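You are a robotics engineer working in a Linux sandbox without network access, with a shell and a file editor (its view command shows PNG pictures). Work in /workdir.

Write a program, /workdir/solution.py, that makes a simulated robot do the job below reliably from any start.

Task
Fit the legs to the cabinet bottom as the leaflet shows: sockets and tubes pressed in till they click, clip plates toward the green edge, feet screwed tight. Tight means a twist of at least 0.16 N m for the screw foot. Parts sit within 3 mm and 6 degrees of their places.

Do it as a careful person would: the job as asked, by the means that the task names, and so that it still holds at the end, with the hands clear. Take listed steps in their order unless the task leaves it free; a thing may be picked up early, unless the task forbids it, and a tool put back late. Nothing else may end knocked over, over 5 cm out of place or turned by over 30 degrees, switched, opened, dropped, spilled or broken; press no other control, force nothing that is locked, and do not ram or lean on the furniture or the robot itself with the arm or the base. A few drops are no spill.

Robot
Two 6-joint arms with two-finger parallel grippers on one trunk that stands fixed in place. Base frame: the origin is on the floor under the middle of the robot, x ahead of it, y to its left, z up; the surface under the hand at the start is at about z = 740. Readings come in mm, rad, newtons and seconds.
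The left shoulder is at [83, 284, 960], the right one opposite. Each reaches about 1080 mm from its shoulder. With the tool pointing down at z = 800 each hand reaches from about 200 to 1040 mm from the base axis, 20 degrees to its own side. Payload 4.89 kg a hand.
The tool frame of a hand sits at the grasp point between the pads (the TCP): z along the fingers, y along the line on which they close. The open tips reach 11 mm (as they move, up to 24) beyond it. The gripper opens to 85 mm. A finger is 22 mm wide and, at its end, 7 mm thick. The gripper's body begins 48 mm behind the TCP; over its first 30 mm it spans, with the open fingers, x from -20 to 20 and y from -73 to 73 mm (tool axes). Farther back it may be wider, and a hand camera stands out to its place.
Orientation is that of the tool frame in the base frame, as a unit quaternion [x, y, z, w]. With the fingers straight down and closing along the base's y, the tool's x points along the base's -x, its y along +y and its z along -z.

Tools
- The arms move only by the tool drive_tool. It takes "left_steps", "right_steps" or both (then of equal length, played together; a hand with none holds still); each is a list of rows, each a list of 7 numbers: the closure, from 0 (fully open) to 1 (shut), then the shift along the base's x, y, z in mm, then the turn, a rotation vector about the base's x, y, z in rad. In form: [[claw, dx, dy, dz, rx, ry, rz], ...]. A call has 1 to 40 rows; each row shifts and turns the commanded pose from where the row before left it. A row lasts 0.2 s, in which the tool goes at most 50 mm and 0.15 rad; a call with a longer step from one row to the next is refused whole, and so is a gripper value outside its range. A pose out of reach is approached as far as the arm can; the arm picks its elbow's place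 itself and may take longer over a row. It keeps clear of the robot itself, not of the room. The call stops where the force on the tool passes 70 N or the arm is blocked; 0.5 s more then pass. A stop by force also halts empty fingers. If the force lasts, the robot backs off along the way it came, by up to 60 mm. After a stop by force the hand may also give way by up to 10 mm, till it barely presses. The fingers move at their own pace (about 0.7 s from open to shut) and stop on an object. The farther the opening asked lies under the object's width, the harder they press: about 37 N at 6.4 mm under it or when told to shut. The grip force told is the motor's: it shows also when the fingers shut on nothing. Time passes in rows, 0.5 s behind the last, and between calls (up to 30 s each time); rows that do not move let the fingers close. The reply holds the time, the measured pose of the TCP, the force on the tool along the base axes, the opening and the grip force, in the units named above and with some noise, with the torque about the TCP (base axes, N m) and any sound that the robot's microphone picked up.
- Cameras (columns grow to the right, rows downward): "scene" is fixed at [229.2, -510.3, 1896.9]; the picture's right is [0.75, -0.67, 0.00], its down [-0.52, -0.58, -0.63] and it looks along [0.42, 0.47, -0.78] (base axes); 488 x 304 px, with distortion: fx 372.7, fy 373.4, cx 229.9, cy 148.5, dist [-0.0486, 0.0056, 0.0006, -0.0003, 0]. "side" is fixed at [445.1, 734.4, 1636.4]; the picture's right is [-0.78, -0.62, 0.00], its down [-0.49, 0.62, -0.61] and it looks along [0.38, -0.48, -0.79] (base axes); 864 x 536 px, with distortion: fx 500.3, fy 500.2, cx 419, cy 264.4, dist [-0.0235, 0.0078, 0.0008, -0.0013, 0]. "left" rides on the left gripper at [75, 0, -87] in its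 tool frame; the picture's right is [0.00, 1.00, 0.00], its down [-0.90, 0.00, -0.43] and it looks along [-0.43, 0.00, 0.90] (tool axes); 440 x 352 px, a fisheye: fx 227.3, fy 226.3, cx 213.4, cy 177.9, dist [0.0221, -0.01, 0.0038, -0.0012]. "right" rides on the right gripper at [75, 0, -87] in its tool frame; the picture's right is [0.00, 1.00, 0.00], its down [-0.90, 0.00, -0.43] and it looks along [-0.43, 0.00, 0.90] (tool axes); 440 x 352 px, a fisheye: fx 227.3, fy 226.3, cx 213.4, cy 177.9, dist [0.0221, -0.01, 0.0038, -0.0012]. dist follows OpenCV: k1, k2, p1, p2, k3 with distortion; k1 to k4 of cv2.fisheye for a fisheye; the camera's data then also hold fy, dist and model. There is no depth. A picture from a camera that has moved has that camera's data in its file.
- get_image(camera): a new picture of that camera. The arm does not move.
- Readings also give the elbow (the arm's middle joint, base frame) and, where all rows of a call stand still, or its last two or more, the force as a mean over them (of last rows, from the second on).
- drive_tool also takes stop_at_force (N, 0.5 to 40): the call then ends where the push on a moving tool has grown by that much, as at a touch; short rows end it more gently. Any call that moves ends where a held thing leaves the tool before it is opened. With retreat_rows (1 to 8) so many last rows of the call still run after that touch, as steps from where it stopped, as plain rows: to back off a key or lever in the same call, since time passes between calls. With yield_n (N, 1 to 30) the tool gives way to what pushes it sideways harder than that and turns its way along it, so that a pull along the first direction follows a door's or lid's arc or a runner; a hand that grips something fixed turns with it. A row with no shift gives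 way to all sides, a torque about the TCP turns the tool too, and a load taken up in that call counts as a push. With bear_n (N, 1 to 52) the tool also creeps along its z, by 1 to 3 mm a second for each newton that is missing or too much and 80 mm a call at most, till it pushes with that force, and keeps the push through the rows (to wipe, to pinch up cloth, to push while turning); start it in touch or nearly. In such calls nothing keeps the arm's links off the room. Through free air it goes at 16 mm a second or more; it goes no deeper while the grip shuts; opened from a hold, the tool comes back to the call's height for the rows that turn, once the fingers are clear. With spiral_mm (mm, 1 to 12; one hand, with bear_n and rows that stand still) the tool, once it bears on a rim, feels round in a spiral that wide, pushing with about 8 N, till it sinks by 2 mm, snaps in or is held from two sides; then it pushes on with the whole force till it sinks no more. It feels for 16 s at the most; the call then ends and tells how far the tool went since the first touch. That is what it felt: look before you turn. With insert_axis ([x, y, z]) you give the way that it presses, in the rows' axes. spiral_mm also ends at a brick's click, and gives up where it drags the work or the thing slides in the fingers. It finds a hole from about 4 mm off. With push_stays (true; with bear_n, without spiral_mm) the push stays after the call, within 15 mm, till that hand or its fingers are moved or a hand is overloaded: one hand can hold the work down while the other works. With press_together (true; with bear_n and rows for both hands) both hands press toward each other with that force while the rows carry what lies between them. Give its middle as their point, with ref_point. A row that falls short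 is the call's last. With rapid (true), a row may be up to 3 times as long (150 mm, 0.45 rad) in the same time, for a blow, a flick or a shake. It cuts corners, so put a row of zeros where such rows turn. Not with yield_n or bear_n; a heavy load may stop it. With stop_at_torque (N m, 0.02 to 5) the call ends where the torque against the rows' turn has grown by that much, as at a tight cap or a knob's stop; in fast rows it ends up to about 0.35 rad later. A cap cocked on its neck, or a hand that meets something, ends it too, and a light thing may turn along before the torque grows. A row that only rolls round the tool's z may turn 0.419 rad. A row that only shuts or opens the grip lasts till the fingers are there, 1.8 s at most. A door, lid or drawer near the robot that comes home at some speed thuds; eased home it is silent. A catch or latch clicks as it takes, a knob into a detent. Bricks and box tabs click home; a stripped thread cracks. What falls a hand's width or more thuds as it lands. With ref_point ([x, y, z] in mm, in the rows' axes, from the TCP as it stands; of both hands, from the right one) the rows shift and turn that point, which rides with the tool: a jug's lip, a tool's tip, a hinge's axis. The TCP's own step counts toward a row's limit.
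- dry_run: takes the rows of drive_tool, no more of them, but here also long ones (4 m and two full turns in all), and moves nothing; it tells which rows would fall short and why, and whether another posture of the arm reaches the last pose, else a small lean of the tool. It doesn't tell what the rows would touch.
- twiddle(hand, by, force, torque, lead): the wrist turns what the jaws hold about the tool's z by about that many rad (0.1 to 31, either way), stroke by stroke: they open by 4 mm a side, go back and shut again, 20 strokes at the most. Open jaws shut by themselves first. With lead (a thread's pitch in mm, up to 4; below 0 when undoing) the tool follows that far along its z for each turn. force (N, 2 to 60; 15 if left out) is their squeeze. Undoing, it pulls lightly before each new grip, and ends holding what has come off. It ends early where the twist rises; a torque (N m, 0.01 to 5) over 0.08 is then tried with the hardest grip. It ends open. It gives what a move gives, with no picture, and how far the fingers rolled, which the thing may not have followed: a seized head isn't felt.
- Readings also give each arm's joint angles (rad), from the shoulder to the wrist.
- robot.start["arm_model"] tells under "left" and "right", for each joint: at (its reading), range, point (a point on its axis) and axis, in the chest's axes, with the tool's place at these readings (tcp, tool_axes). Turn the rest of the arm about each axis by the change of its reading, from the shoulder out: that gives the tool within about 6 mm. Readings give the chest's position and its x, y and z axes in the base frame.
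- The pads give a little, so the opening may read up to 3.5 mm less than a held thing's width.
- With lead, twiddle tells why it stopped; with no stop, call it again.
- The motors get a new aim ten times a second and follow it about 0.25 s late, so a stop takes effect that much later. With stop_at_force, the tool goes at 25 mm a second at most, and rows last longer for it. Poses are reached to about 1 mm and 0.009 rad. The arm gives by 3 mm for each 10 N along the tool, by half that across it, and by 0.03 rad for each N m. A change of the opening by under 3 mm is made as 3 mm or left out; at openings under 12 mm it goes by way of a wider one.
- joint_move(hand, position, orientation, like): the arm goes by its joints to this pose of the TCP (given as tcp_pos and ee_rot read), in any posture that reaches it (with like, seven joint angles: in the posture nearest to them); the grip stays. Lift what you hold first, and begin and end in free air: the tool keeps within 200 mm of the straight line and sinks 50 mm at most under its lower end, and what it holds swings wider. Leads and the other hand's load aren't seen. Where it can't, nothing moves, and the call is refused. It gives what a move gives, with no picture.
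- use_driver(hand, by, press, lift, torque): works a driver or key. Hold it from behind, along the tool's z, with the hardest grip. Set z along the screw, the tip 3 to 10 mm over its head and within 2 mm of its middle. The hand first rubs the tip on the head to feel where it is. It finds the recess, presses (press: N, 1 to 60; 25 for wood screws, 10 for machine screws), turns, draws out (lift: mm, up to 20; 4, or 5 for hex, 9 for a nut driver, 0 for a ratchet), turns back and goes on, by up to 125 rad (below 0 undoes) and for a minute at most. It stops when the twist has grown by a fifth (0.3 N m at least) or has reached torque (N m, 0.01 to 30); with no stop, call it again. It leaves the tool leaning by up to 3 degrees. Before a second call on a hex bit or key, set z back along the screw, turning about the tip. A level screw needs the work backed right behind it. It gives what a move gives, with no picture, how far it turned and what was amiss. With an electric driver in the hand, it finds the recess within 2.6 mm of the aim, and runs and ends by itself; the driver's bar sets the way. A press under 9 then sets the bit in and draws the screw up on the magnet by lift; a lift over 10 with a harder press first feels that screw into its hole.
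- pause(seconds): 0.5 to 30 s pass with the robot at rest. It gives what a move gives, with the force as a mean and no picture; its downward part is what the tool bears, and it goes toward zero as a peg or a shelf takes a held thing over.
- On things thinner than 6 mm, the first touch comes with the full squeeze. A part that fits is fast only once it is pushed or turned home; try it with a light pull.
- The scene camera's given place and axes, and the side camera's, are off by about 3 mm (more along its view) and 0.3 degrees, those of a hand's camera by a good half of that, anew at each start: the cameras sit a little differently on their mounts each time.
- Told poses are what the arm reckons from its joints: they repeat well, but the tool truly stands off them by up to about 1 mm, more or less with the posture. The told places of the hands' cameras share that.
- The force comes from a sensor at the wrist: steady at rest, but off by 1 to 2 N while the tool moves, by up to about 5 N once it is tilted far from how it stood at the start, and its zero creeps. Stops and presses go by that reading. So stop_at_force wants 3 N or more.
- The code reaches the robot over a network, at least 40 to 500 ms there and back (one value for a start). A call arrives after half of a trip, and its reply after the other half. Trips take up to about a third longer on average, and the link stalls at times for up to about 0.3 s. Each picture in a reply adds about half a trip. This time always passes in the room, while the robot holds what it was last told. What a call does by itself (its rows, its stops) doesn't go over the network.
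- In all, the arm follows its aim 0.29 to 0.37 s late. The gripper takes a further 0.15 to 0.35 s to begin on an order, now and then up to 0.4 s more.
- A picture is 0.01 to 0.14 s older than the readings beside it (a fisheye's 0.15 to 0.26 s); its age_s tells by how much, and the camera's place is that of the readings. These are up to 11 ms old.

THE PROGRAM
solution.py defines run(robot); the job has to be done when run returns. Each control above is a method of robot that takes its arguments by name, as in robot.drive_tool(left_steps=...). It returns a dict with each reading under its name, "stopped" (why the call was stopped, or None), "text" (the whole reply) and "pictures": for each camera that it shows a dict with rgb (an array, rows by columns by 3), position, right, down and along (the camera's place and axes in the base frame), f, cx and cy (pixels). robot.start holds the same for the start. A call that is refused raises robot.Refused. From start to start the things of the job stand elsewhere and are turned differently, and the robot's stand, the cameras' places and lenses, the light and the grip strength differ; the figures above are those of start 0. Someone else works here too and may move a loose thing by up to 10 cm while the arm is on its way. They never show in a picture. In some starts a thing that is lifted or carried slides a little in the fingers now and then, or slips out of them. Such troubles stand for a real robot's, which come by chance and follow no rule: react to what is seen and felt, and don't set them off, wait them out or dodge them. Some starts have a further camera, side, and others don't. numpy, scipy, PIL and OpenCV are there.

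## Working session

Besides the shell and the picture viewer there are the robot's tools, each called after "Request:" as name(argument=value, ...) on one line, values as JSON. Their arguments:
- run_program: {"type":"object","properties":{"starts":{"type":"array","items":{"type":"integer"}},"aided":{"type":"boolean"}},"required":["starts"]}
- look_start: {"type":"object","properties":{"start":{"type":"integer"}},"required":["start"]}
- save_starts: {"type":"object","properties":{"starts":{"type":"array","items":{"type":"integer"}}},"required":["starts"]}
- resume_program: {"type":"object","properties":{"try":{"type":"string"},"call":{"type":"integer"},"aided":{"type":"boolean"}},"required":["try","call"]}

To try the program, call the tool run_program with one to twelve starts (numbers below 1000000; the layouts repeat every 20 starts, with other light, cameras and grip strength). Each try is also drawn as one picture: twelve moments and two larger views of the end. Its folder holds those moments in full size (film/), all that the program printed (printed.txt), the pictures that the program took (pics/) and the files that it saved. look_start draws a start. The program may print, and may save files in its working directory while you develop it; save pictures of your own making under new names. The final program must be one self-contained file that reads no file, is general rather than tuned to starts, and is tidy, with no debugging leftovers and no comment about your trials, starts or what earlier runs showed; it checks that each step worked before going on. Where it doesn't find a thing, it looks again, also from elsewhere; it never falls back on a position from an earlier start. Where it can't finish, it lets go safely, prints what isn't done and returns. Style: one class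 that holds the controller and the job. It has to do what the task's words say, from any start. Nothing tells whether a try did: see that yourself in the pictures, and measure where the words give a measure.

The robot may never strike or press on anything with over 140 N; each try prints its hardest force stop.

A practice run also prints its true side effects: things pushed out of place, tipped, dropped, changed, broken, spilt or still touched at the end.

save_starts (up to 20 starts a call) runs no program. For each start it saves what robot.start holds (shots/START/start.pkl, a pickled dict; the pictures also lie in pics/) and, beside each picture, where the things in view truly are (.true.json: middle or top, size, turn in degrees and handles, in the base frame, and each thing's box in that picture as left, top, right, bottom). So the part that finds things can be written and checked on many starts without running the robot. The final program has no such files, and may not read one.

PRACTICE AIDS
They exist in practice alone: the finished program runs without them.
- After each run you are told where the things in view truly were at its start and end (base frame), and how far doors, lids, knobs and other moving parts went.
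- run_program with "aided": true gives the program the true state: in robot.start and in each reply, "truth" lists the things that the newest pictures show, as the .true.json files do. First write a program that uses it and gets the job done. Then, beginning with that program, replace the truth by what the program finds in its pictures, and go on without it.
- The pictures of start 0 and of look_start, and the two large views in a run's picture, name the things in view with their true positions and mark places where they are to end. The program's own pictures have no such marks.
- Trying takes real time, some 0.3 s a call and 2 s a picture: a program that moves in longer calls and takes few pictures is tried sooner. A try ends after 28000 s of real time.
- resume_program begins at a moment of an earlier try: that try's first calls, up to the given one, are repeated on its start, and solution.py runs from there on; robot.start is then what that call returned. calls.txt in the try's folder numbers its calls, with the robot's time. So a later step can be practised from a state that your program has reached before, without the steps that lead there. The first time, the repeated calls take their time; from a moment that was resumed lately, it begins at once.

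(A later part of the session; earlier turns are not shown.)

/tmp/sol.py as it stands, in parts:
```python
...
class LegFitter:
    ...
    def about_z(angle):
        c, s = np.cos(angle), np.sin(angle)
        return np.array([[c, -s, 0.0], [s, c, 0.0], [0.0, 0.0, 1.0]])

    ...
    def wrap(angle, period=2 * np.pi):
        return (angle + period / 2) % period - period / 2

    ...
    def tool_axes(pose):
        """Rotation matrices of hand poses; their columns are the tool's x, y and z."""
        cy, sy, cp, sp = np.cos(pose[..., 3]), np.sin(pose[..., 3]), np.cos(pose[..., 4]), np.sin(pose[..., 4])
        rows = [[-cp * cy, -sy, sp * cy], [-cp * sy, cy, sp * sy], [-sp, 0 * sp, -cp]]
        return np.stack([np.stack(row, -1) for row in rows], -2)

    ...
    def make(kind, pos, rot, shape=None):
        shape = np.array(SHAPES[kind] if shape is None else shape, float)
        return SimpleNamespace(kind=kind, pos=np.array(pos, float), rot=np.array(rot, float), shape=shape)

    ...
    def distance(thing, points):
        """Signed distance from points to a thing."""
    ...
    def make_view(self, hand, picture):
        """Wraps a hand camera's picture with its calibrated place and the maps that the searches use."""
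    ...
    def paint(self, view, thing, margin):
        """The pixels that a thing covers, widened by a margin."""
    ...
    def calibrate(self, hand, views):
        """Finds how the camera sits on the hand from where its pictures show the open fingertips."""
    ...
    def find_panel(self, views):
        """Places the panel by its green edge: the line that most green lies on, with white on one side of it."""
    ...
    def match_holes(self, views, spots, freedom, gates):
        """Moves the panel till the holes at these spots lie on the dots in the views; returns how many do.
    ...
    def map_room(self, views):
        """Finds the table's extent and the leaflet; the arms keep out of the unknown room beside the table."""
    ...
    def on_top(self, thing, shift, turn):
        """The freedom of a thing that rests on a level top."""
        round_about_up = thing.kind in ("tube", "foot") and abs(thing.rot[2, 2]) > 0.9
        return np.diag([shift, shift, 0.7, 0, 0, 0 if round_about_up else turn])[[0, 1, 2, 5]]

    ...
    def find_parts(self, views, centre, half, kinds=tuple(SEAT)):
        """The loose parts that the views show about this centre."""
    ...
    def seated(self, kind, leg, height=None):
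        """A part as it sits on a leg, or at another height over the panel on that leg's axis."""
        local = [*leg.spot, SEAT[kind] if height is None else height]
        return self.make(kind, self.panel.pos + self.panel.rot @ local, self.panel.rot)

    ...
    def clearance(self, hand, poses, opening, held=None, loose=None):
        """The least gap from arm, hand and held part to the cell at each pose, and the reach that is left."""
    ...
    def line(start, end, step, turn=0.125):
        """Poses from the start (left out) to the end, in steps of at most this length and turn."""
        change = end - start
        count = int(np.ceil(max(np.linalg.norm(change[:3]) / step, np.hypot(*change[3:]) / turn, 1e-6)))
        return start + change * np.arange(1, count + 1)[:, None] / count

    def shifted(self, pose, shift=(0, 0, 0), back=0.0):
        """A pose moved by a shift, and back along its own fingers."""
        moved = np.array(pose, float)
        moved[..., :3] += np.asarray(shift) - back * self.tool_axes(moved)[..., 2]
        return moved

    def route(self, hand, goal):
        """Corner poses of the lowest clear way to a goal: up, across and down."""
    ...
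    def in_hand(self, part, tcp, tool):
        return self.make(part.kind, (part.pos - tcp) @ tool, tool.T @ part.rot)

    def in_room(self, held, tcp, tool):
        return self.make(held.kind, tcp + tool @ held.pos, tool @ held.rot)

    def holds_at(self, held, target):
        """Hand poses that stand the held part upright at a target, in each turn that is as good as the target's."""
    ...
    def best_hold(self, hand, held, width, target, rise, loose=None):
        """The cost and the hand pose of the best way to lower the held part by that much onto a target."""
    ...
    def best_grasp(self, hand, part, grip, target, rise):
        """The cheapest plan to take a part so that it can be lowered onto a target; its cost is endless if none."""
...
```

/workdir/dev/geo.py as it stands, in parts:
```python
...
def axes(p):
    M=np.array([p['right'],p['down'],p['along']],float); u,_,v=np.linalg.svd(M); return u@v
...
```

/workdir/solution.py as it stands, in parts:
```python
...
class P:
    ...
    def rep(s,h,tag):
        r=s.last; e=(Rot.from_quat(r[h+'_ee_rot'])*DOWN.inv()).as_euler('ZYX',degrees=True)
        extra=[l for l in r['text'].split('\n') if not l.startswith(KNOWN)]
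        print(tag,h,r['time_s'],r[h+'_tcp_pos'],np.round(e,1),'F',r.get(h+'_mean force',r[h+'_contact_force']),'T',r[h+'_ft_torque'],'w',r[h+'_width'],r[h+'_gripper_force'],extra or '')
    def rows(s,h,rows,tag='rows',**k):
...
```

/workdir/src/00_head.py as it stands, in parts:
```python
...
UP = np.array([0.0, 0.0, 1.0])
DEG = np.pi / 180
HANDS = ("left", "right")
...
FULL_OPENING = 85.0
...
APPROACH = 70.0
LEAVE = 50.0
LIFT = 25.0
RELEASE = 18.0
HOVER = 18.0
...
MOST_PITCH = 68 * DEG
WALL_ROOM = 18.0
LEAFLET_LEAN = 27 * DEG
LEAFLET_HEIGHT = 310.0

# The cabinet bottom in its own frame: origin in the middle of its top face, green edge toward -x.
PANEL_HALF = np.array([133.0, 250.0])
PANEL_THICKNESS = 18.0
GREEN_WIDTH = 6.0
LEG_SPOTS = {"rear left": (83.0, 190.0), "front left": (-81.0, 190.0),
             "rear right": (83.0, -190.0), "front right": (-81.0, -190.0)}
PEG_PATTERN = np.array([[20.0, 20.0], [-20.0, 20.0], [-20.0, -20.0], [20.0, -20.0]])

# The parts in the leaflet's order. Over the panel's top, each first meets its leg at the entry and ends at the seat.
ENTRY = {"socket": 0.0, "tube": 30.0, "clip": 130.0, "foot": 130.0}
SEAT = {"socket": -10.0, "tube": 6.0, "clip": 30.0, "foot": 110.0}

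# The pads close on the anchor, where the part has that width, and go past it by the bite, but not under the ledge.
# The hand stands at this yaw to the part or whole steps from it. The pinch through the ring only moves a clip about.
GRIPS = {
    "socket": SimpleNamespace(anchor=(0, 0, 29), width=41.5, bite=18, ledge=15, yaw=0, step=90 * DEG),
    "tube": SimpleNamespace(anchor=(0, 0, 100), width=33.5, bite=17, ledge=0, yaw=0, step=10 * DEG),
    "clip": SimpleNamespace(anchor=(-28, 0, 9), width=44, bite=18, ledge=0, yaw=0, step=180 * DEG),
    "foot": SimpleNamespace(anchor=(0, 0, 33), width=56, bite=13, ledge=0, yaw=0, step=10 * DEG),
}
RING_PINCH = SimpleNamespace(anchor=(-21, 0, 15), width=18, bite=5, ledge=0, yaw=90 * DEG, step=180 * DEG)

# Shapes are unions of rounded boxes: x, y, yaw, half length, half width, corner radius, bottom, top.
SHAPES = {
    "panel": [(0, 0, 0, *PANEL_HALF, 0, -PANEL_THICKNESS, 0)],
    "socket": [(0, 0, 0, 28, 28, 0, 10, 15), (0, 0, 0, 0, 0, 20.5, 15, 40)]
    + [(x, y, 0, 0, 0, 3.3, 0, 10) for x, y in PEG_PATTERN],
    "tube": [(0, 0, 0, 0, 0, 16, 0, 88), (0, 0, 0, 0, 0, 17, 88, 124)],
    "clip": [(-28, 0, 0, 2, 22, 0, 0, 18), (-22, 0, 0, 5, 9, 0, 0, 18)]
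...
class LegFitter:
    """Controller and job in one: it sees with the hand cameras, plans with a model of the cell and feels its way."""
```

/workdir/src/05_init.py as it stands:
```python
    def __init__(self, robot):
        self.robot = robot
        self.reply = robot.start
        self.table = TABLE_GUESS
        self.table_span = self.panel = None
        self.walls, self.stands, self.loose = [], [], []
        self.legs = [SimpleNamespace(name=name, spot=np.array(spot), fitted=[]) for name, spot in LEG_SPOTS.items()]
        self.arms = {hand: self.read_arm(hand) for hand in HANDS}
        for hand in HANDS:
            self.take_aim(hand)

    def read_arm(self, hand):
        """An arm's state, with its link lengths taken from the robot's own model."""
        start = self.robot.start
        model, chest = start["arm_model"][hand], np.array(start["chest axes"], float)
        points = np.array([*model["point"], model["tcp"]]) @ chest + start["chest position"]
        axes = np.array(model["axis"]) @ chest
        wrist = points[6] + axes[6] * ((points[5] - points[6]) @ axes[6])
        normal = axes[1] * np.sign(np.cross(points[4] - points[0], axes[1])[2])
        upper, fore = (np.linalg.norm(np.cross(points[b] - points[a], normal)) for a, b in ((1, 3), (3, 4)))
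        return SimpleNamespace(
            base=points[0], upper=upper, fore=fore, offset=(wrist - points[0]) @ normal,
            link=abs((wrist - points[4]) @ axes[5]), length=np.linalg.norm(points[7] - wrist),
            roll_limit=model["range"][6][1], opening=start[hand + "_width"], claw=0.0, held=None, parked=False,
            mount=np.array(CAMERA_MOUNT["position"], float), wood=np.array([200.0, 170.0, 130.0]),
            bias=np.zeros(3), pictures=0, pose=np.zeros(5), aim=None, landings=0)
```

```bash
cd /workdir; python3 - <<'E'
p='src/00_head.py'; s=open(p).read()
s=s.replace('''# The parts in the leaflet's order. Over the panel's top, each first meets its leg at the entry and ends at the seat.
ENTRY = {"socket": 0.0, "tube": 30.0, "clip": 130.0, "foot": 130.0}
''','''# The parts in the leaflet's order, and their heights over the panel's top: where each first meets its leg, how far it
# then sinks without force and where it ends.
ENTRY = {"socket": 0.0, "tube": 30.0, "clip": 130.0, "foot": 130.0}
REST = {"socket": -6.0, "tube": 7.0, "clip": 30.0, "foot": 122.0}
''')
s=s.replace(''' The pinch through the ring only moves a clip about.''',''' The grips on its ring only move a clip about.''')
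s=s.replace('''RING_PINCH = SimpleNamespace(anchor=(-21, 0, 15), width=18, bite=5, ledge=0, yaw=90 * DEG, step=180 * DEG)
''','''RING_GRIPS = (SimpleNamespace(anchor=(0, 0, 9), width=40, bite=18, ledge=0, yaw=0, step=180 * DEG),
              SimpleNamespace(anchor=(-21, 0, 15), width=18, bite=5, ledge=0, yaw=90 * DEG, step=180 * DEG))
''')
s=s.replace('''WALL_ROOM = 18.0
''','''WALL_ROOM = 18.0
TOUCH = 4.0
PRESS = 46.0
PART_TRIES = 6
THREAD_PITCH = 3.0
TIGHT = 0.24
# Hand poses over the table on the left of the panel, in the panel's frame; mirrored for its right.
SURVEY_POSES = np.array([(-60, 110, 272, 0, 0), (-34, 305, 242, 0, 0), (26, 325, 232, 90 * DEG, 0),
                         (96, 355, 232, 0, 10 * DEG), (26, 345, 232, -90 * DEG, 0)])
''')
open(p,'w').write(s)
p='src/05_init.py'; s=open(p).read()
s=s.replace('bias=np.zeros(3), pictures=0, pose=np.zeros(5), aim=None, landings=0)','bias=np.zeros(3), pictures=0, pose=np.zeros(5), aim=None)')
open(p,'w').write(s)
E
cat > src/60_move.py <<'E'

    # ------------------------------------------------------------------ moving

    def reading(self, hand):
        """The measured TCP and tool axes, in the frame that the hand's pictures are told in."""
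        return (self.reply[hand + "_tcp_pos"] - self.arms[hand].bias,
                Rotation.from_quat(self.reply[hand + "_ee_rot"]).as_matrix())

    def take_aim(self, hand):
        """Takes the measured pose for the commanded one, which the next rows start from."""
        arm = self.arms[hand]
        arm.aim = tcp, tool = self.reading(hand)
        yaw = arm.pose[3] + self.wrap(np.arctan2(-tool[0, 1], tool[1, 1]) - arm.pose[3])
        arm.pose = np.r_[tcp, yaw, np.arctan2(-tool[2, 0], -tool[2, 2])]

    def drive(self, hand, poses, still=0, **options):
        """Plays poses as rows, then rows that stand still; returns whether that was stopped early."""
        arm, rows = self.arms[hand], []
        for pose in poses:
            tcp, tool = pose[:3], self.tool_axes(pose)
            rows.append([arm.claw, *(tcp - arm.aim[0]), *Rotation.from_matrix(tool @ arm.aim[1].T).as_rotvec()])
            arm.aim = tcp, tool
        rows += [[arm.claw] + [0.0] * 6] * still
        for first in range(0, len(rows), 40):
            steps = np.array(rows[first:first + 40]).tolist()
            self.reply = self.robot.drive_tool(**{hand + "_steps": steps}, **options)
            arm.opening = self.reply[hand + "_width"]
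            if self.reply["stopped"] or "out of reach" in self.reply["text"]:
                self.take_aim(hand)
                if arm.held is not None and not self.holds(hand):
                    raise RuntimeError(f"the {arm.held.kind} slipped out of the {hand} hand")
                if not self.reply["stopped"]:
                    raise RuntimeError(f"the {hand} hand fell short of a pose")
                return True
        if len(poses):
            arm.pose = np.array(poses[-1])
        return False

    def holds(self, hand):
        arm = self.arms[hand]
        return arm.held is not None and abs(arm.opening - arm.held_width) < 4 and self.reply[hand + "_gripper_force"] > 8

    def move(self, hand, *corners):
        """Goes through free air along straight lines, with a rest at each corner, and makes sure that it arrived."""
        arm = self.arms[hand]
        for _ in range(3):
            poses, start = [], arm.pose
            for corner in corners:
                if np.abs(corner - start).max() > 1e-6:
                    poses += [*self.line(start, corner, 44), corner, corner]
                start = corner
            if self.drive(hand, poses + [start]):
                raise RuntimeError(f"the {hand} hand was stopped on its way: {self.reply['stopped']}")
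            tcp, tool = self.reading(hand)
            turn = Rotation.from_matrix(tool @ arm.aim[1].T).as_rotvec()
            if np.linalg.norm(tcp - arm.aim[0]) < 1.6 and np.linalg.norm(turn) < 0.014:
                arm.aim = (arm.aim[0] + 0.3 * (tcp - arm.aim[0]), Rotation.from_rotvec(0.3 * turn).as_matrix() @ arm.aim[1])
                return
            self.take_aim(hand)
            corners = corners[-1:]

    def travel(self, hand, goal):
        corners = self.route(hand, goal)
        if corners is None:
            raise RuntimeError(f"the {hand} hand has no clear way")
        self.move(hand, *corners)

    def feel(self, hand, goal, step):
        """Goes straight toward a pose in steps of this length; returns whether a touch ended that."""
        return self.drive(hand, self.line(self.arms[hand].pose, goal, step, 0.03), 2, stop_at_force=TOUCH)

    def bear_down(self, hand, force, **options):
        """Presses straight down with this force; returns whether something clicked."""
        self.drive(hand, [], 10, bear_n=force, insert_axis=[0, 0, -1], **options)
        self.take_aim(hand)
        return "snap" in self.reply["text"] or "click" in self.reply["text"]

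    def set_opening(self, hand, opening):
        self.arms[hand].claw = float(np.clip(1 - opening / FULL_OPENING, 0, 1))
        self.drive(hand, [], 3)

    def release(self, hand):
        """Opens the jaws a little and draws them back along the fingers."""
        arm = self.arms[hand]
        arm.held = None
        self.set_opening(hand, arm.opening + RELEASE)
        self.move(hand, self.shifted(arm.pose, back=LEAVE))

    def park(self, hand):
        """Takes a hand up and back from the table, to its own side."""
        arm = self.arms[hand]
        if not arm.parked:
            side = 1 if hand == "left" else -1
            self.travel(hand, np.array([self.panel.pos[0] - 290, self.panel.pos[1] + side * 325, self.table + 300, 0, 0]))
            arm.parked = True

    def use(self, hand):
        """Makes room for one hand to work."""
        self.park(HANDS[hand == "left"])
        self.arms[hand].parked = False

    def look(self, hand):
        """A new picture of a hand's camera. Its place also tells the steady error of the hand's readings."""
        arm = self.arms[hand]
        view = self.make_view(hand, self.robot.get_image(camera=hand)["pictures"][hand])
        arm.pictures += 1
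        change = (self.reading(hand)[0] - view.tcp) * max(1 / arm.pictures, 0.2)
        arm.bias, arm.aim = arm.bias + change, (arm.aim[0] - change, arm.aim[1])
        return view

    def look_from(self, hand, pose):
        """A picture from a pose, or from as near to it as there is a way."""
        for pull in (0, 0.1, 0.2, 0.35, 0.5):
            corners = self.route(hand, np.r_[pose[:2] + pull * (self.panel.pos[:2] - (80, 0) - pose[:2]), pose[2:]])
            if corners is not None:
                self.move(hand, *corners)
                break
        return self.look(hand)
E
cat > src/70_job.py <<'E'

    # ------------------------------------------------------------------ finding the work

    def first_look(self):
        """Finds the panel and the table from high in front of the robot."""
        views = []
        for x, y in ((700, 0), (620, 120), (780, 60), (560, -20)):
            for hand, side in zip(HANDS, (1, -1)):
                start, goal = self.arms[hand].pose, np.array([x, y + side * 180, self.table + 310, 0, 0])
                self.set_opening(hand, FULL_OPENING)
                self.move(hand, np.r_[start[0], goal[1:]], goal)
                views.append(self.look(hand))
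            if self.find_panel(views):
                self.map_room(views)
                return
        raise RuntimeError("the cabinet bottom isn't in sight")

    def survey(self, shift=(0, 0)):
        """Looks over the table from many sides and finds the panel and the loose parts anew."""
        first = not self.surveyed
        views = []
        for hand, side in zip(HANDS, (1, -1)):
            self.use(hand)
            self.set_opening(hand, FULL_OPENING)
            yaw = np.arctan2(self.panel.rot[1, 0], self.panel.rot[0, 0])
            own = [self.look_from(hand, np.r_[self.panel.pos + self.panel.rot @ pose[:3], pose[3] + yaw, pose[4]])
                   for pose in (SURVEY_POSES + [*shift, 0, 0, 0]) * [1, side, 1, side, 1]]
            if first:
                self.calibrate(hand, own)
                own = [self.make_view(hand, view.picture) for view in own]
            views += own
        self.place_panel(views, first)
        if first:
            self.table = self.panel.pos[2] - PANEL_THICKNESS
            self.map_room(views)
        self.surveyed = True
        stacks = [self.stack(leg) for leg in self.legs if leg.fitted]
        self.loose = [part for part in self.find_parts(views, self.panel.pos, (450, 650))
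                      if all(self.distance(stack, self.middle(part)) > 8 for stack in stacks)]

    def place_panel(self, views, first):
        """Finds the panel by its green edge, then exactly by its free holes and by the legs that it has."""
        before = self.panel
        if not self.find_panel(views[::len(SURVEY_POSES)]) or (
                not first and np.abs(self.corners(before.shape[0]) @ (self.panel.rot - before.rot).T
                                     + self.panel.pos - before.pos).max() < 7):
            self.panel = before
        spots = [leg.spot for leg in self.legs if not leg.fitted]
        if spots:
            self.match_holes(views, spots, (8, 8, 4 if first else 0.01, 0.02), (14, 8, 4, 3))

    def stack(self, leg, kinds=None):
        """What is fitted on a leg as one thing, without the pegs that the panel hides."""
        boxes = np.vstack([SHAPES[kind] + np.r_[np.zeros(6), SEAT[kind], SEAT[kind]] for kind in kinds or leg.fitted])
        return self.make("leg", self.panel.pos + self.panel.rot @ [*leg.spot, 0], self.panel.rot, boxes[boxes[:, 7] > 0])

    def without(self, view, things):
        """A view in which these things, and what they hide, aren't seen."""
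        seen = view.seen.copy()
        for thing in things:
            if np.all((self.corners(thing.shape[0], 4) @ thing.rot.T + thing.pos - view.origin) @ view.axes[:, 2] > 10):
                seen &= ~self.paint(view, thing, 3)
        return SimpleNamespace(**{**vars(view), "seen": seen})

    def others(self, *left_out):
        """The loose parts and the legs, but for these."""
        return ([part for part in self.loose if all(part is not thing for thing in left_out)]
                + [self.stack(leg) for leg in self.legs if leg.fitted and all(leg is not thing for thing in left_out)])

    def check_loose(self, view):
        """Makes sure that the loose parts near a camera still stand where they were found."""
        for part in self.loose:
            if np.linalg.norm(self.middle(part) - view.origin) < 330 and (self.middle(part) - view.origin) @ view.axes[:, 2] > 60:
                mask = self.paint(view, part, 0)
                if (mask & view.seen).sum() > max(0.5 * mask.sum(), 60) and view.solid[mask & view.seen].mean() < self.FILL[part.kind]:
                    raise RuntimeError(f"a {part.kind} isn't where it was")

    FILL = {"socket": 0.7, "tube": 0.6, "clip": 0.3, "foot": 0.7}

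    def find_in_hand(self, hand, view):
        """Measures how the held part lies between the pads; it may have slid or turned there."""
        arm = self.arms[hand]
        view, expected = self.without(view, self.others()), self.in_room(arm.held, view.tcp, view.tool)
        x, y, z = view.tool.T
        spin = expected.rot[:, 2] * (0.15 if expected.kind == "socket" else 0.005)
        freedom = [np.r_[3 * x, 0, 0, 0], np.r_[0.4 * y, 0, 0, 0], np.r_[3 * z, 0, 0, 0], np.r_[0, 0, 0, 0.004 * x],
                   np.r_[0.05 * np.cross(y, self.middle(expected) - view.tcp), 0.05 * y], np.r_[0, 0, 0, spin]]
        best, best_share = None, 0.0
        for start in np.vstack([np.zeros(6), 2.5 * np.array(freedom)[[0, 2, 4]], -2.5 * np.array(freedom)[[0, 2, 4]]]):
            turn, middle = Rotation.from_rotvec(start[3:]).as_matrix(), self.middle(expected)
            part = self.make(expected.kind, middle + turn @ (expected.pos - middle) + start[:3], turn @ expected.rot)
            share = self.fit(part, [view], freedom, (10, 6, 4, 3, 2, 2))
            if share > best_share + 0.05:
                best, best_share = part, share
        self.note("in hand", hand, best_share, expected, best)
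        if best_share < 0.3:
            raise RuntimeError(f"the {expected.kind} isn't seen between the pads")
        arm.held = self.in_hand(best, view.tcp, view.tool)
        return best

    def find_leg(self, leg, views):
        """Measures a leg, or its holes, and corrects the panel's place by that; returns the way that the leg leans."""
        if not leg.fitted:
            if self.match_holes(views, [leg.spot], (3, 3, 0.2, 0.003), (9, 4, 2.5)) < 2:
                raise RuntimeError(f"the {leg.name} holes aren't where they were")
            return UP
        stack = self.stack(leg)
        foot, lean = stack.pos.copy(), 0.008 * ("tube" in leg.fitted)
        freedom = [(2, 0, 0, 0, 0, 0), (0, 2, 0, 0, 0, 0), (0, 0, 0.3, 0, 0, 0)]
        freedom += [np.r_[np.cross(turn, self.middle(stack) - foot), turn] for turn in lean * np.eye(3)[:2]]
        share = self.fit(stack, [self.without(view, self.others(leg)) for view in views], freedom, (8, 5, 3, 2, 2))
        self.note("leg", leg, share, foot, stack)
        if share < 0.35:
            raise RuntimeError(f"the {leg.name} leg isn't where it was")
        self.panel.pos[:2] += (stack.pos - foot)[:2]
        return stack.rot[:, 2]

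    # ------------------------------------------------------------------ the job

    def choose(self, kind, leg):
        """The best plan to bring a loose part to a leg. One that can't go there at once is first set on the panel."""
        target, rise = self.seated(kind, leg), ENTRY[kind] - SEAT[kind] + HOVER
        parts = [part for part in self.loose if part.kind == kind]
        if not parts:
            raise RuntimeError(f"no loose {kind} is in sight")
        hands = HANDS if leg.spot[1] > 0 else HANDS[::-1]
        for hand in hands:
            plan = min((self.best_grasp(hand, part, GRIPS[kind], target, rise) for part in parts),
                       key=lambda plan: plan.cost + (np.linalg.norm(plan.part.pos - target.pos) / 200) ** 2)
            if plan.pose is not None:
                return plan
        for hand in hands:
            for place in self.free_places(kind, hand):
                plan = min((self.best_grasp(hand, part, grip, place, LIFT) for part in parts
                            for grip in (GRIPS[kind], *RING_GRIPS * (kind == "clip"))
                            if np.linalg.norm(part.pos - self.panel.pos) > 100), key=lambda plan: plan.cost, default=None)
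                if plan is not None and plan.pose is not None:
                    self.pick(plan)
                    self.put_down(hand, place)
                    return self.choose(kind, leg)
        raise RuntimeError(f"no hand can take a {kind} as it lies")

    def free_places(self, kind, hand):
        """Places between the legs where a part can be set down and taken again."""
        side = 1 if hand == "left" else -1
        places = [self.make(kind, self.panel.pos + self.panel.rot @ [-30, side * y, 0], self.panel.rot @ self.about_z(-side * yaw))
                  for y in (70, 0, -70) for yaw in (0.3, 0.0)]
        return [place for place in places if all(self.distance(part, place.pos + 10 * UP) > 50 for part in self.loose)]

    def pick(self, plan):
        """Takes a loose part and lifts it, after looking from above and from close by that it is still there."""
        hand, part, arm = plan.hand, plan.part, self.arms[plan.hand]
        self.use(hand)
        near = self.shifted(plan.pose, back=APPROACH)
        high = self.shifted(near, max(self.table + 180 - near[2], 0) * UP)
        corners = self.route(hand, high)
        self.move(hand, *(corners or [arm.pose]))
        self.set_opening(hand, plan.opening)
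        self.check_loose(self.look(hand))
        self.travel(hand, near)
        view = self.look(hand)
        self.check_loose(view)
        before = self.make(part.kind, part.pos, part.rot)
        share = self.fit(part, [self.without(view, self.others(part))], self.on_top(part, 3, 0.1), (10, 6, 4, 3, 2, 2))
        self.note("pick", plan, share, before, part)
        if share < 0.35 or np.linalg.norm(part.pos - before.pos) > 6:
            raise RuntimeError(f"the {part.kind} isn't where it was")
        pose = min(self.grasps(part, plan.grip), key=lambda pose: np.abs(pose[3:] - plan.pose[3:]).sum())
        self.move(hand, self.shifted(pose, back=APPROACH - 15))
        if self.feel(hand, pose, 4) and np.linalg.norm(arm.pose[:3] - pose[:3]) > 3:
            self.move(hand, self.shifted(pose, back=APPROACH))
            raise RuntimeError(f"the fingers met something on their way to the {part.kind}")
        self.set_opening(hand, 0)
        arm.held, arm.held_width = self.in_hand(part, *self.reading(hand)), plan.grip.width
        arm.held.pos[1] -= (arm.held.pos + arm.held.rot @ plan.grip.anchor)[1]
        if not self.holds(hand):
            arm.held = None
            self.set_opening(hand, plan.opening)
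            self.move(hand, self.shifted(pose, back=APPROACH))
            raise RuntimeError(f"the jaws didn't close on the {part.kind}")
        self.loose = [thing for thing in self.loose if thing is not part]
        self.move(hand, self.shifted(pose, LIFT * UP))

    def hold_over(self, hand, target, rise):
        """The hand pose that has the held part at a target, from which it can be raised by that much."""
        arm = self.arms[hand]
        cost, pose = self.best_hold(hand, arm.held, arm.held_width, target, rise)
        if not np.isfinite(cost):
            raise RuntimeError(f"the {arm.held.kind} can't be brought to its place as it is held")
        return pose

    def put_down(self, hand, place):
        """Stands the held part on a free place and lets go of it."""
        arm = self.arms[hand]
        self.travel(hand, self.shifted(self.hold_over(hand, place, LIFT), LIFT * UP))
        self.find_in_hand(hand, self.look(hand))
        pose = self.hold_over(hand, place, LIFT)
        self.move(hand, self.shifted(pose, 8 * UP))
        self.feel(hand, self.shifted(pose, -8 * UP), 1.5)
        part = self.in_room(arm.held, *self.reading(hand))
        self.loose.append(self.make(part.kind, [*part.pos[:2], place.pos[2]], place.rot))
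        self.release(hand)

    def line_up(self, hand, leg):
        """Shows the held part beside its leg and measures both; returns the hand poses at its entry and at rest."""
        arm, kind = self.arms[hand], self.arms[hand].held.kind
        rise = ENTRY[kind] - SEAT[kind] + HOVER
        over = self.shifted(self.hold_over(hand, self.seated(kind, leg), rise), rise * UP)
        across = self.tool_axes(over)[:, 1]
        self.travel(hand, self.shifted(over, 75 * across * np.sign(across @ (self.panel.pos - over[:3]))))
        view = self.look(hand)
        axis = self.find_leg(leg, [self.without(view, [self.find_in_hand(hand, view)])])
        poses = []
        for height in (ENTRY[kind], REST[kind]):
            target = self.seated(kind, leg, height)
            target.pos[:2] += axis[:2] * height
            poses.append(min(self.holds_at(arm.held, target), key=lambda pose: abs(pose[3] - over[3])))
        self.move(hand, self.shifted(poses[0], HOVER * UP), self.shifted(poses[0], 5 * UP))
        return poses

    def set_in(self, hand, leg):
        """Lowers the held part into or onto its leg, feeling for the way in, and presses sockets and tubes home."""
        arm, kind = self.arms[hand], self.arms[hand].held.kind
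        entry, rest = self.line_up(hand, leg)
        snaps, clicked = kind in ("socket", "tube"), False
        if not self.feel(hand, self.shifted(entry, -5 * UP), 1.2) or arm.pose[2] < entry[2] - 3:
            on_rim = False
        else:
            on_rim = True
            clicked = self.bear_down(hand, PRESS if kind == "socket" else 8, spiral_mm=4)
        if arm.pose[2] > entry[2] - 1.5:
            self.move(hand, self.shifted(entry, HOVER * UP))
            raise RuntimeError(f"the {kind} didn't go into its place")
        if not clicked:
            if on_rim:
                rest[:2] += arm.pose[:2] - entry[:2]
            if arm.pose[2] > rest[2] + 8:
                self.feel(hand, self.shifted(rest, 5 * UP), 4)
            self.feel(hand, self.shifted(rest, -6 * UP), 1.2)
            if snaps:
                clicked = self.bear_down(hand, PRESS)
        self.note("set", hand, leg, on_rim, clicked, entry, rest)
        if arm.pose[2] > rest[2] + 4:
            self.move(hand, self.shifted(entry, HOVER * UP))
            raise RuntimeError(f"the {kind} stuck on its way down")
        return clicked or not snaps

    def fit_part(self, kind, leg):
        if kind not in leg.fitted:
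            hand = next((hand for hand in HANDS if self.holds(hand)), None)
            if hand is None:
                plan = self.choose(kind, leg)
                self.pick(plan)
                hand = plan.hand
            leg.fast = self.set_in(hand, leg)
            leg.fitted.append(kind)
            self.release(hand)
            self.check_part(kind, leg, self.look(hand))
        if kind == "foot":
            self.screw(leg)

    def check_part(self, kind, leg, view):
        part = self.stack(leg, [kind])
        part.kind, before = kind, part.pos.copy()
        share = self.fit(part, [self.without(view, self.others(leg))], np.diag([0.7, 0.7, 4, 0, 0, 0.1])[[0, 1, 2, 5]])
        self.note("check", leg, share, before, part)

    def stroke_poses(self, leg, height):
        """The hand, and its poses at falling yaw, for the longest clear turn of a foot whose middle is at this height."""
        best = (-np.inf, None, None)
        foot = self.seated("foot", leg, height)
        grasps = self.grasps(foot, GRIPS["foot"])
        for hand in (HANDS if leg.spot[1] > 0 else HANDS[::-1]):
            for pitch in np.array([0, 5, 10, 15, 20]) * DEG:
                poses = grasps[np.isclose(grasps[:, 4], pitch)][::-1]
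                gap, slack = self.clearance(hand, [poses, self.shifted(poses, 25 * UP)], GRIPS["foot"].width + RELEASE)
                clear = (gap.reshape(2, -1).min(0) > 4) & (slack.reshape(2, -1).min(0) > 10)
                for run in np.split(np.arange(len(poses)), np.flatnonzero(np.diff(clear)) + 1):
                    run = run[max(len(run) - 25, 0) // 2:][:25]
                    score = len(run) - pitch / DEG
                    if clear[run[0]] and len(run) > 3 and score > best[0]:
                        best = (score, hand, poses[run])
            if best[1] is not None:
                return best[1:]
        raise RuntimeError(f"no hand can turn the {leg.name} foot")

    def twist(self, hand):
        return self.reply[hand + "_ft_torque"][2]

    def screw(self, leg):
        """Turns a foot down its thread stroke by stroke, till the twist that it bears shows that it is tight."""
        hand, poses = self.stroke_poses(leg, REST["foot"])
        arm, width = self.arms[hand], GRIPS["foot"].width
        self.use(hand)
        self.set_opening(hand, width + RELEASE)
        self.travel(hand, self.shifted(poses[0], 35 * UP))
        axis = self.find_leg(leg, [self.look(hand)]) if False else UP
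        offset, turned = np.zeros(3), 0.0
        arc = np.vstack([poses[:1]] + [self.line(a, b, 40) for a, b in zip(poses, poses[1:])])
        while turned < 7 * 2 * np.pi:
            sunk = min(turned * THREAD_PITCH / (2 * np.pi), REST["foot"] - SEAT["foot"])
            start = self.shifted(arc[0], offset - sunk * UP)
            if self.feel(hand, start, 4):
                raise RuntimeError(f"the fingers met the {leg.name} foot")
            idle = np.array(self.reply[hand + "_contact_force"]), self.twist(hand)
            self.set_opening(hand, 0)
            if abs(arm.opening - width) > 4:
                raise RuntimeError(f"the jaws didn't close on the {leg.name} foot")
            gripped = self.reply[hand + "_contact_force"] - idle[0]
            path = self.shifted(arc, offset - sunk * UP)
            path[:, 2] -= np.minimum((arc[0, 3] - arc[:, 3]) * (THREAD_PITCH / (2 * np.pi) + 1), (arc[0, 3] - arc[:, 3]) * THREAD_PITCH / (2 * np.pi) + 1)
            stopped = self.drive(hand, path[1:], 2, stop_at_torque=0.1)
            turned += arc[0, 3] - arm.pose[3]
            self.note("stroke", hand, turned, gripped, self.reply[hand + "_contact_force"] - idle[0], self.twist(hand) - idle[1], stopped)
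            tight = False
            while self.twist(hand) - idle[1] > 0.1 and arm.pose[3] > arc[-1, 3] and not tight:
                self.drive(hand, [self.along(path, arm.pose[3] - 1.2 * DEG)], 3)
                turned += 1.2 * DEG
                tight = self.twist(hand) - idle[1] > TIGHT
            self.note("tight", hand, turned, self.twist(hand) - idle[1])
            if tight:
                self.release(hand)
                return
            self.set_opening(hand, width + RELEASE)
            back = path[path[:, 3] > arm.pose[3]][::-1]
            back[:, 2] = arm.pose[2]
            if self.drive(hand, back, 2):
                raise RuntimeError(f"the {hand} hand was stopped as it turned back")
        raise RuntimeError(f"the {leg.name} foot doesn't get tight")

    @staticmethod
    def along(path, yaw):
        return np.array([np.interp(-yaw, -path[:, 3], column) for column in path.T])

    def recover(self, attempt):
        """After a setback: keeps a part that is still held, else frees the hands and looks at everything again."""
        if any(self.holds(hand) for hand in HANDS):
            return
        for hand in HANDS:
            self.arms[hand].held = None
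        self.survey(((0, 0), (-60, 60), (60, 40), (-90, -80))[attempt % 4])

    def note(self, *facts):
        pass

    def run(self):
        self.first_look()
        self.survey()
        for kind in SEAT:
            for leg in self.legs:
                if kind == "clip" and leg.spot[0] > 0:
                    continue
                for attempt in range(PART_TRIES):
                    try:
                        self.fit_part(kind, leg)
                        break
                    except RuntimeError as setback:
                        print(f"{leg.name} {kind}: {setback}")
                        self.recover(attempt)
                else:
                    return
        for hand in HANDS:
            self.park(hand)
E
sed -i 's/self.walls, self.stands, self.loose = \[\], \[\], \[\]/self.walls, self.stands, self.loose = [], [], []\n        self.surveyed = False/; s/held=None, parked=False,/held=None, held_width=0.0, parked=False,/' src/05_init.py
cat > dev/debug_tail.py <<'E'


import pickle, time, traceback
class Spy:
    def __init__(s, r): s.r = r; s.start = r.start; s.Refused = r.Refused; s.truth = []; s.n = 0; s.log = open('calls.log', 'w')
    def get_image(s, **k):
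        s.n += 1; r = s.r.get_image(**k); s.truth = r.get('truth', []); return r
    def drive_tool(s, **k):
        s.n += 1; r = s.r.drive_tool(**k); h = 'left' if 'left_steps' in k else 'right'
        e = (Rotation.from_quat(r[h + '_ee_rot']) * Rotation.from_quat([0, 1, 0, 0]).inv()).as_euler('ZYX', degrees=True)
        extra = [l for l in r['text'].split('\n') if not l.startswith(('time_s', 'left_', 'right_', 'chest ', 'left joints', 'right joints'))]
        print(s.n, r['time_s'], h[0], len(k[h + '_steps']), {a: b for a, b in k.items() if 'steps' not in a and 'axis' not in a} or '', r[h + '_tcp_pos'], e.round(1), 'F', r[h + '_contact_force'], 'T', r[h + '_ft_torque'][2], 'w', r[h + '_width'], r[h + '_gripper_force'], extra or '', file=s.log, flush=True)
        return r
class Debug(LegFitter):
    def say(s, *a): print(s.robot.n, *a, file=s.robot.log, flush=True)
    def true(s, t):
        c = [q for q in s.robot.truth if t.kind in q['name']]
        if not c: return 'no truth'
        m = s.middle(t) + (t.rot @ [-6, 0, 0] if t.kind == 'clip' else 0)
        q = min(c, key=lambda q: np.linalg.norm(m - q['centre']))
        yaw = np.degrees(np.arctan2(t.rot[1, 0], t.rot[0, 0])) - 90 - q['yaw']
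        return 'err %s yaw %.1f tilt %.1f/%s' % ((m - q['centre']).round(1), s.wrap(yaw, {'socket': 90, 'clip': 360}.get(t.kind, 1e-3)), np.degrees(np.arccos(min(1, t.rot[2, 2]))), q['tilt'])
    def look(s, hand):
        v = super().look(hand); a = s.arms[hand]
        pickle.dump(dict(picture=v.picture, truth=s.robot.truth, hand=hand, arms=s.arms, panel=s.panel, loose=s.loose, legs=s.legs, table=s.table, walls=s.walls, stands=s.stands, span=s.table_span), open('look%04d.pkl' % s.robot.n, 'wb'))
        return v
    def survey(s, *a):
        super().survey(*a); s.say('SURVEY', s.panel.pos.round(1), s.table_span.round().ravel(), [(p.kind[0], *p.pos[:2].round().astype(int).tolist(), round(p.share, 2)) for p in s.loose])
    def recover(s, *a):
        s.say('SETBACK', traceback.format_exc().strip().split('\n')[-1]); print('  at call', s.robot.n); super().recover(*a)
    def note(s, what, *f):
        rv = lambda a, b: np.degrees(Rotation.from_matrix(b.rot @ a.rot.T).as_rotvec()).round(1)
        if what == 'pick': s.say('PICK', f[3].kind, f[0].hand, 'w', f[0].grip.width, np.degrees(f[0].pose[3:]).round(), 'share %.2f' % f[1], 'moved', (f[3].pos - f[2].pos).round(1), s.true(f[3]))
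        elif what == 'in hand': s.say('HAND', f[2].kind, 'share %.2f' % f[1], *(('moved', (f[3].pos - f[2].pos).round(1), rv(f[2], f[3]), s.true(f[3]), '| prior', s.true(f[2])) if f[3] else ()))
        elif what == 'leg': s.say('LEG', f[0].name, 'share %.2f' % f[1], 'moved', (f[3].pos - f[2]).round(1), 'at', f[3].pos.round(1), 'lean', (f[3].rot[:2, 2] * 130).round(1))
        elif what == 'set': s.say('SET', s.arms[f[0]].held.kind, f[1].name, 'rim', f[2], 'click', f[3], 'off', (s.arms[f[0]].pose - f[5])[:3].round(1))
        elif what == 'check': s.say('CHECK', f[3].kind, 'share %.2f' % f[1], (f[3].pos - f[2]).round(1), 'yaw %.1f' % np.degrees(np.arctan2(f[3].rot[1, 0], f[3].rot[0, 0])))
        else: s.say(what.upper(), *[np.round(x, 2) if isinstance(x, (float, np.ndarray)) else x for x in f])
def run(robot):
    t = time.time(); d = Debug(Spy(robot)); d.run(); print('calls', d.robot.n, 'sim', d.reply['time_s'], 'real %.0f' % (time.time() - t))
E
cat > mk.sh <<'E'
#!/bin/sh
cd /workdir; cat src/*.py > solution.py
if [ "$1" = clean ]; then printf '\n\ndef run(robot):\n    LegFitter(robot).run()\n' >> solution.py; else cat dev/debug_tail.py >> solution.py; fi
python3 -c "import ast;ast.parse(open('solution.py').read())"; wc -l solution.py
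E
chmod +x mk.sh; ./mk.sh
```

```text
1235 solution.py
```

Request:
run_program(starts=[0,8], aided=true)

```text
start 0: the program ran to its end; ended at 257 s after 104 calls; force stops 0; side effects: lg socket1 is still touched; picture: runs/010_start0/film.png
truly, at the start (base frame, mm): kickboard clip middle [968.0, 532.0, 749.0], turned -88.0 degrees; kickboard clip middle [864.0, -144.0, 749.0], turned -79.0 degrees; peg socket middle [774.0, 475.0, 760.0], turned -91.0 degrees; leg tube middle [971.0, 435.0, 802.0], turned -89.0 degrees; screw foot middle [684.0, 480.0, 760.0], turned -69.0 degrees; peg socket middle [767.0, -133.0, 760.0], turned -99.0 degrees; leg tube middle [940.0, -131.0, 802.0], turned -124.0 degrees; screw foot middle [658.0, -148.0, 760.0], turned -100.0 degrees; peg socket middle [758.0, 618.0, 760.0], turned -83.0 degrees; leg tube middle [843.0, 612.0, 802.0], turned -128.0 degrees; screw foot middle [668.0, 584.0, 760.0], turned -74.0 degrees; peg socket middle [765.0, -257.0, 760.0], turned -101.0 degrees; leg tube middle [852.0, -272.0, 802.0], turned -93.0 degrees; screw foot middle [648.0, -256.0, 760.0], turned -88.0 degrees; cabinet bottom panel middle [794.0, 175.0, 749.0], turned -90.0 degrees
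truly, at the end (base frame, mm): kickboard clip middle [968.0, 532.0, 749.0], turned -88.0 degrees; kickboard clip middle [864.0, -144.0, 749.0], turned -79.0 degrees; peg socket middle [877.0, 365.0, 768.0], turned -90.0 degrees; leg tube middle [971.0, 435.0, 802.0], turned -89.0 degrees; screw foot middle [684.0, 480.0, 760.0], turned -69.0 degrees; peg socket middle [789.0, -183.0, 785.0], turned -93.0 degrees; leg tube middle [940.0, -131.0, 802.0], turned -124.0 degrees; screw foot middle [658.0, -148.0, 760.0], turned -100.0 degrees; peg socket middle [713.0, 365.0, 768.0], turned -90.0 degrees; leg tube middle [843.0, 612.0, 802.0], turned -128.0 degrees; screw foot middle [668.0, 584.0, 760.0], turned -74.0 degrees; peg socket middle [765.0, -257.0, 760.0], turned -101.0 degrees; leg tube middle [852.0, -272.0, 802.0], turned -93.0 degrees; screw foot middle [648.0, -256.0, 760.0], turned -88.0 degrees; cabinet bottom panel middle [794.0, 175.0, 749.0], turned -90.0 degrees; leg leaflet middle [1112.0, 121.0, 873.0], turned -90.0 degrees
rear right socket: a socket isn't where it was
  at call 71
rear right socket: the right hand has no clear way
  at call 104
rear right socket: the right hand has no clear way
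  at call 104
rear right socket: the right hand has no clear way
  at call 104
rear right socket: the right hand has no clear way
  at call 104
rear right socket: the right hand has no clear way
  at call 104
calls 104 sim 257.3 real 198

start 8: the program ran to its end; ended at 579 s after 264 calls; force stops 0; side effects: lg clip0 is still touched; picture: runs/010_start8/film.png
truly, at the start (base frame, mm): kickboard clip middle [857.0, 544.0, 749.0], turned -129.0 degrees; kickboard clip middle [927.0, -214.0, 749.0], turned -60.0 degrees; peg socket middle [763.0, 492.0, 760.0], turned -65.0 degrees; leg tube middle [890.0, 479.0, 802.0], turned -87.0 degrees; screw foot middle [662.0, 508.0, 760.0], turned -94.0 degrees; peg socket middle [747.0, -153.0, 760.0], turned -95.0 degrees; leg tube middle [857.0, -120.0, 802.0], turned -93.0 degrees; screw foot middle [641.0, -132.0, 760.0], turned -90.0 degrees; peg socket middle [844.0, 628.0, 760.0], turned -86.0 degrees; leg tube middle [1025.0, 572.0, 802.0], turned -85.0 degrees; screw foot middle [656.0, 602.0, 760.0], turned -94.0 degrees; peg socket middle [741.0, -255.0, 760.0], turned -109.0 degrees; leg tube middle [1024.0, -119.0, 802.0], turned -92.0 degrees; screw foot middle [625.0, -236.0, 760.0], turned -105.0 degrees; cabinet bottom panel middle [794.0, 175.0, 749.0], turned -90.0 degrees
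truly, at the end (base frame, mm): kickboard clip middle [700.0, 363.0, 921.0], turned -89.0 degrees; kickboard clip middle [927.0, -214.0, 749.0], turned -60.0 degrees; peg socket middle [877.0, 364.0, 768.0], turned -90.0 degrees; leg tube middle [877.0, 364.0, 826.0], turned -87.0 degrees; screw foot middle [662.0, 508.0, 760.0], turned -94.0 degrees; peg socket middle [877.0, -16.0, 768.0], turned -90.0 degrees; leg tube middle [877.0, -16.0, 826.0], turned -83.0 degrees; screw foot middle [641.0, -132.0, 760.0], turned -90.0 degrees; peg socket middle [713.0, 364.0, 768.0], turned -90.0 degrees; leg tube middle [713.0, 364.0, 826.0], turned -95.0 degrees; screw foot middle [656.0, 602.0, 760.0], turned -94.0 degrees; peg socket middle [713.0, -16.0, 768.0], turned -90.0 degrees; leg tube middle [713.0, -16.0, 826.0], turned -82.0 degrees; screw foot middle [625.0, -236.0, 760.0], turned -105.0 degrees; cabinet bottom panel middle [794.0, 174.0, 749.0], turned -90.0 degrees; leg leaflet middle [1096.0, 285.0, 873.0], turned -76.0 degrees
rear right socket: a socket isn't where it was
  at call 71
front left clip: the clip stuck on its way down
  at call 228
front left clip: the clip stuck on its way down
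  at call 235
front left clip: the clip stuck on its way down
  at call 242
front left clip: the clip stuck on its way down
  at call 250
front left clip: the clip stuck on its way down
  at call 257
front left clip: the clip stuck on its way down
  at call 264
calls 264 sim 578.7 real 531
```

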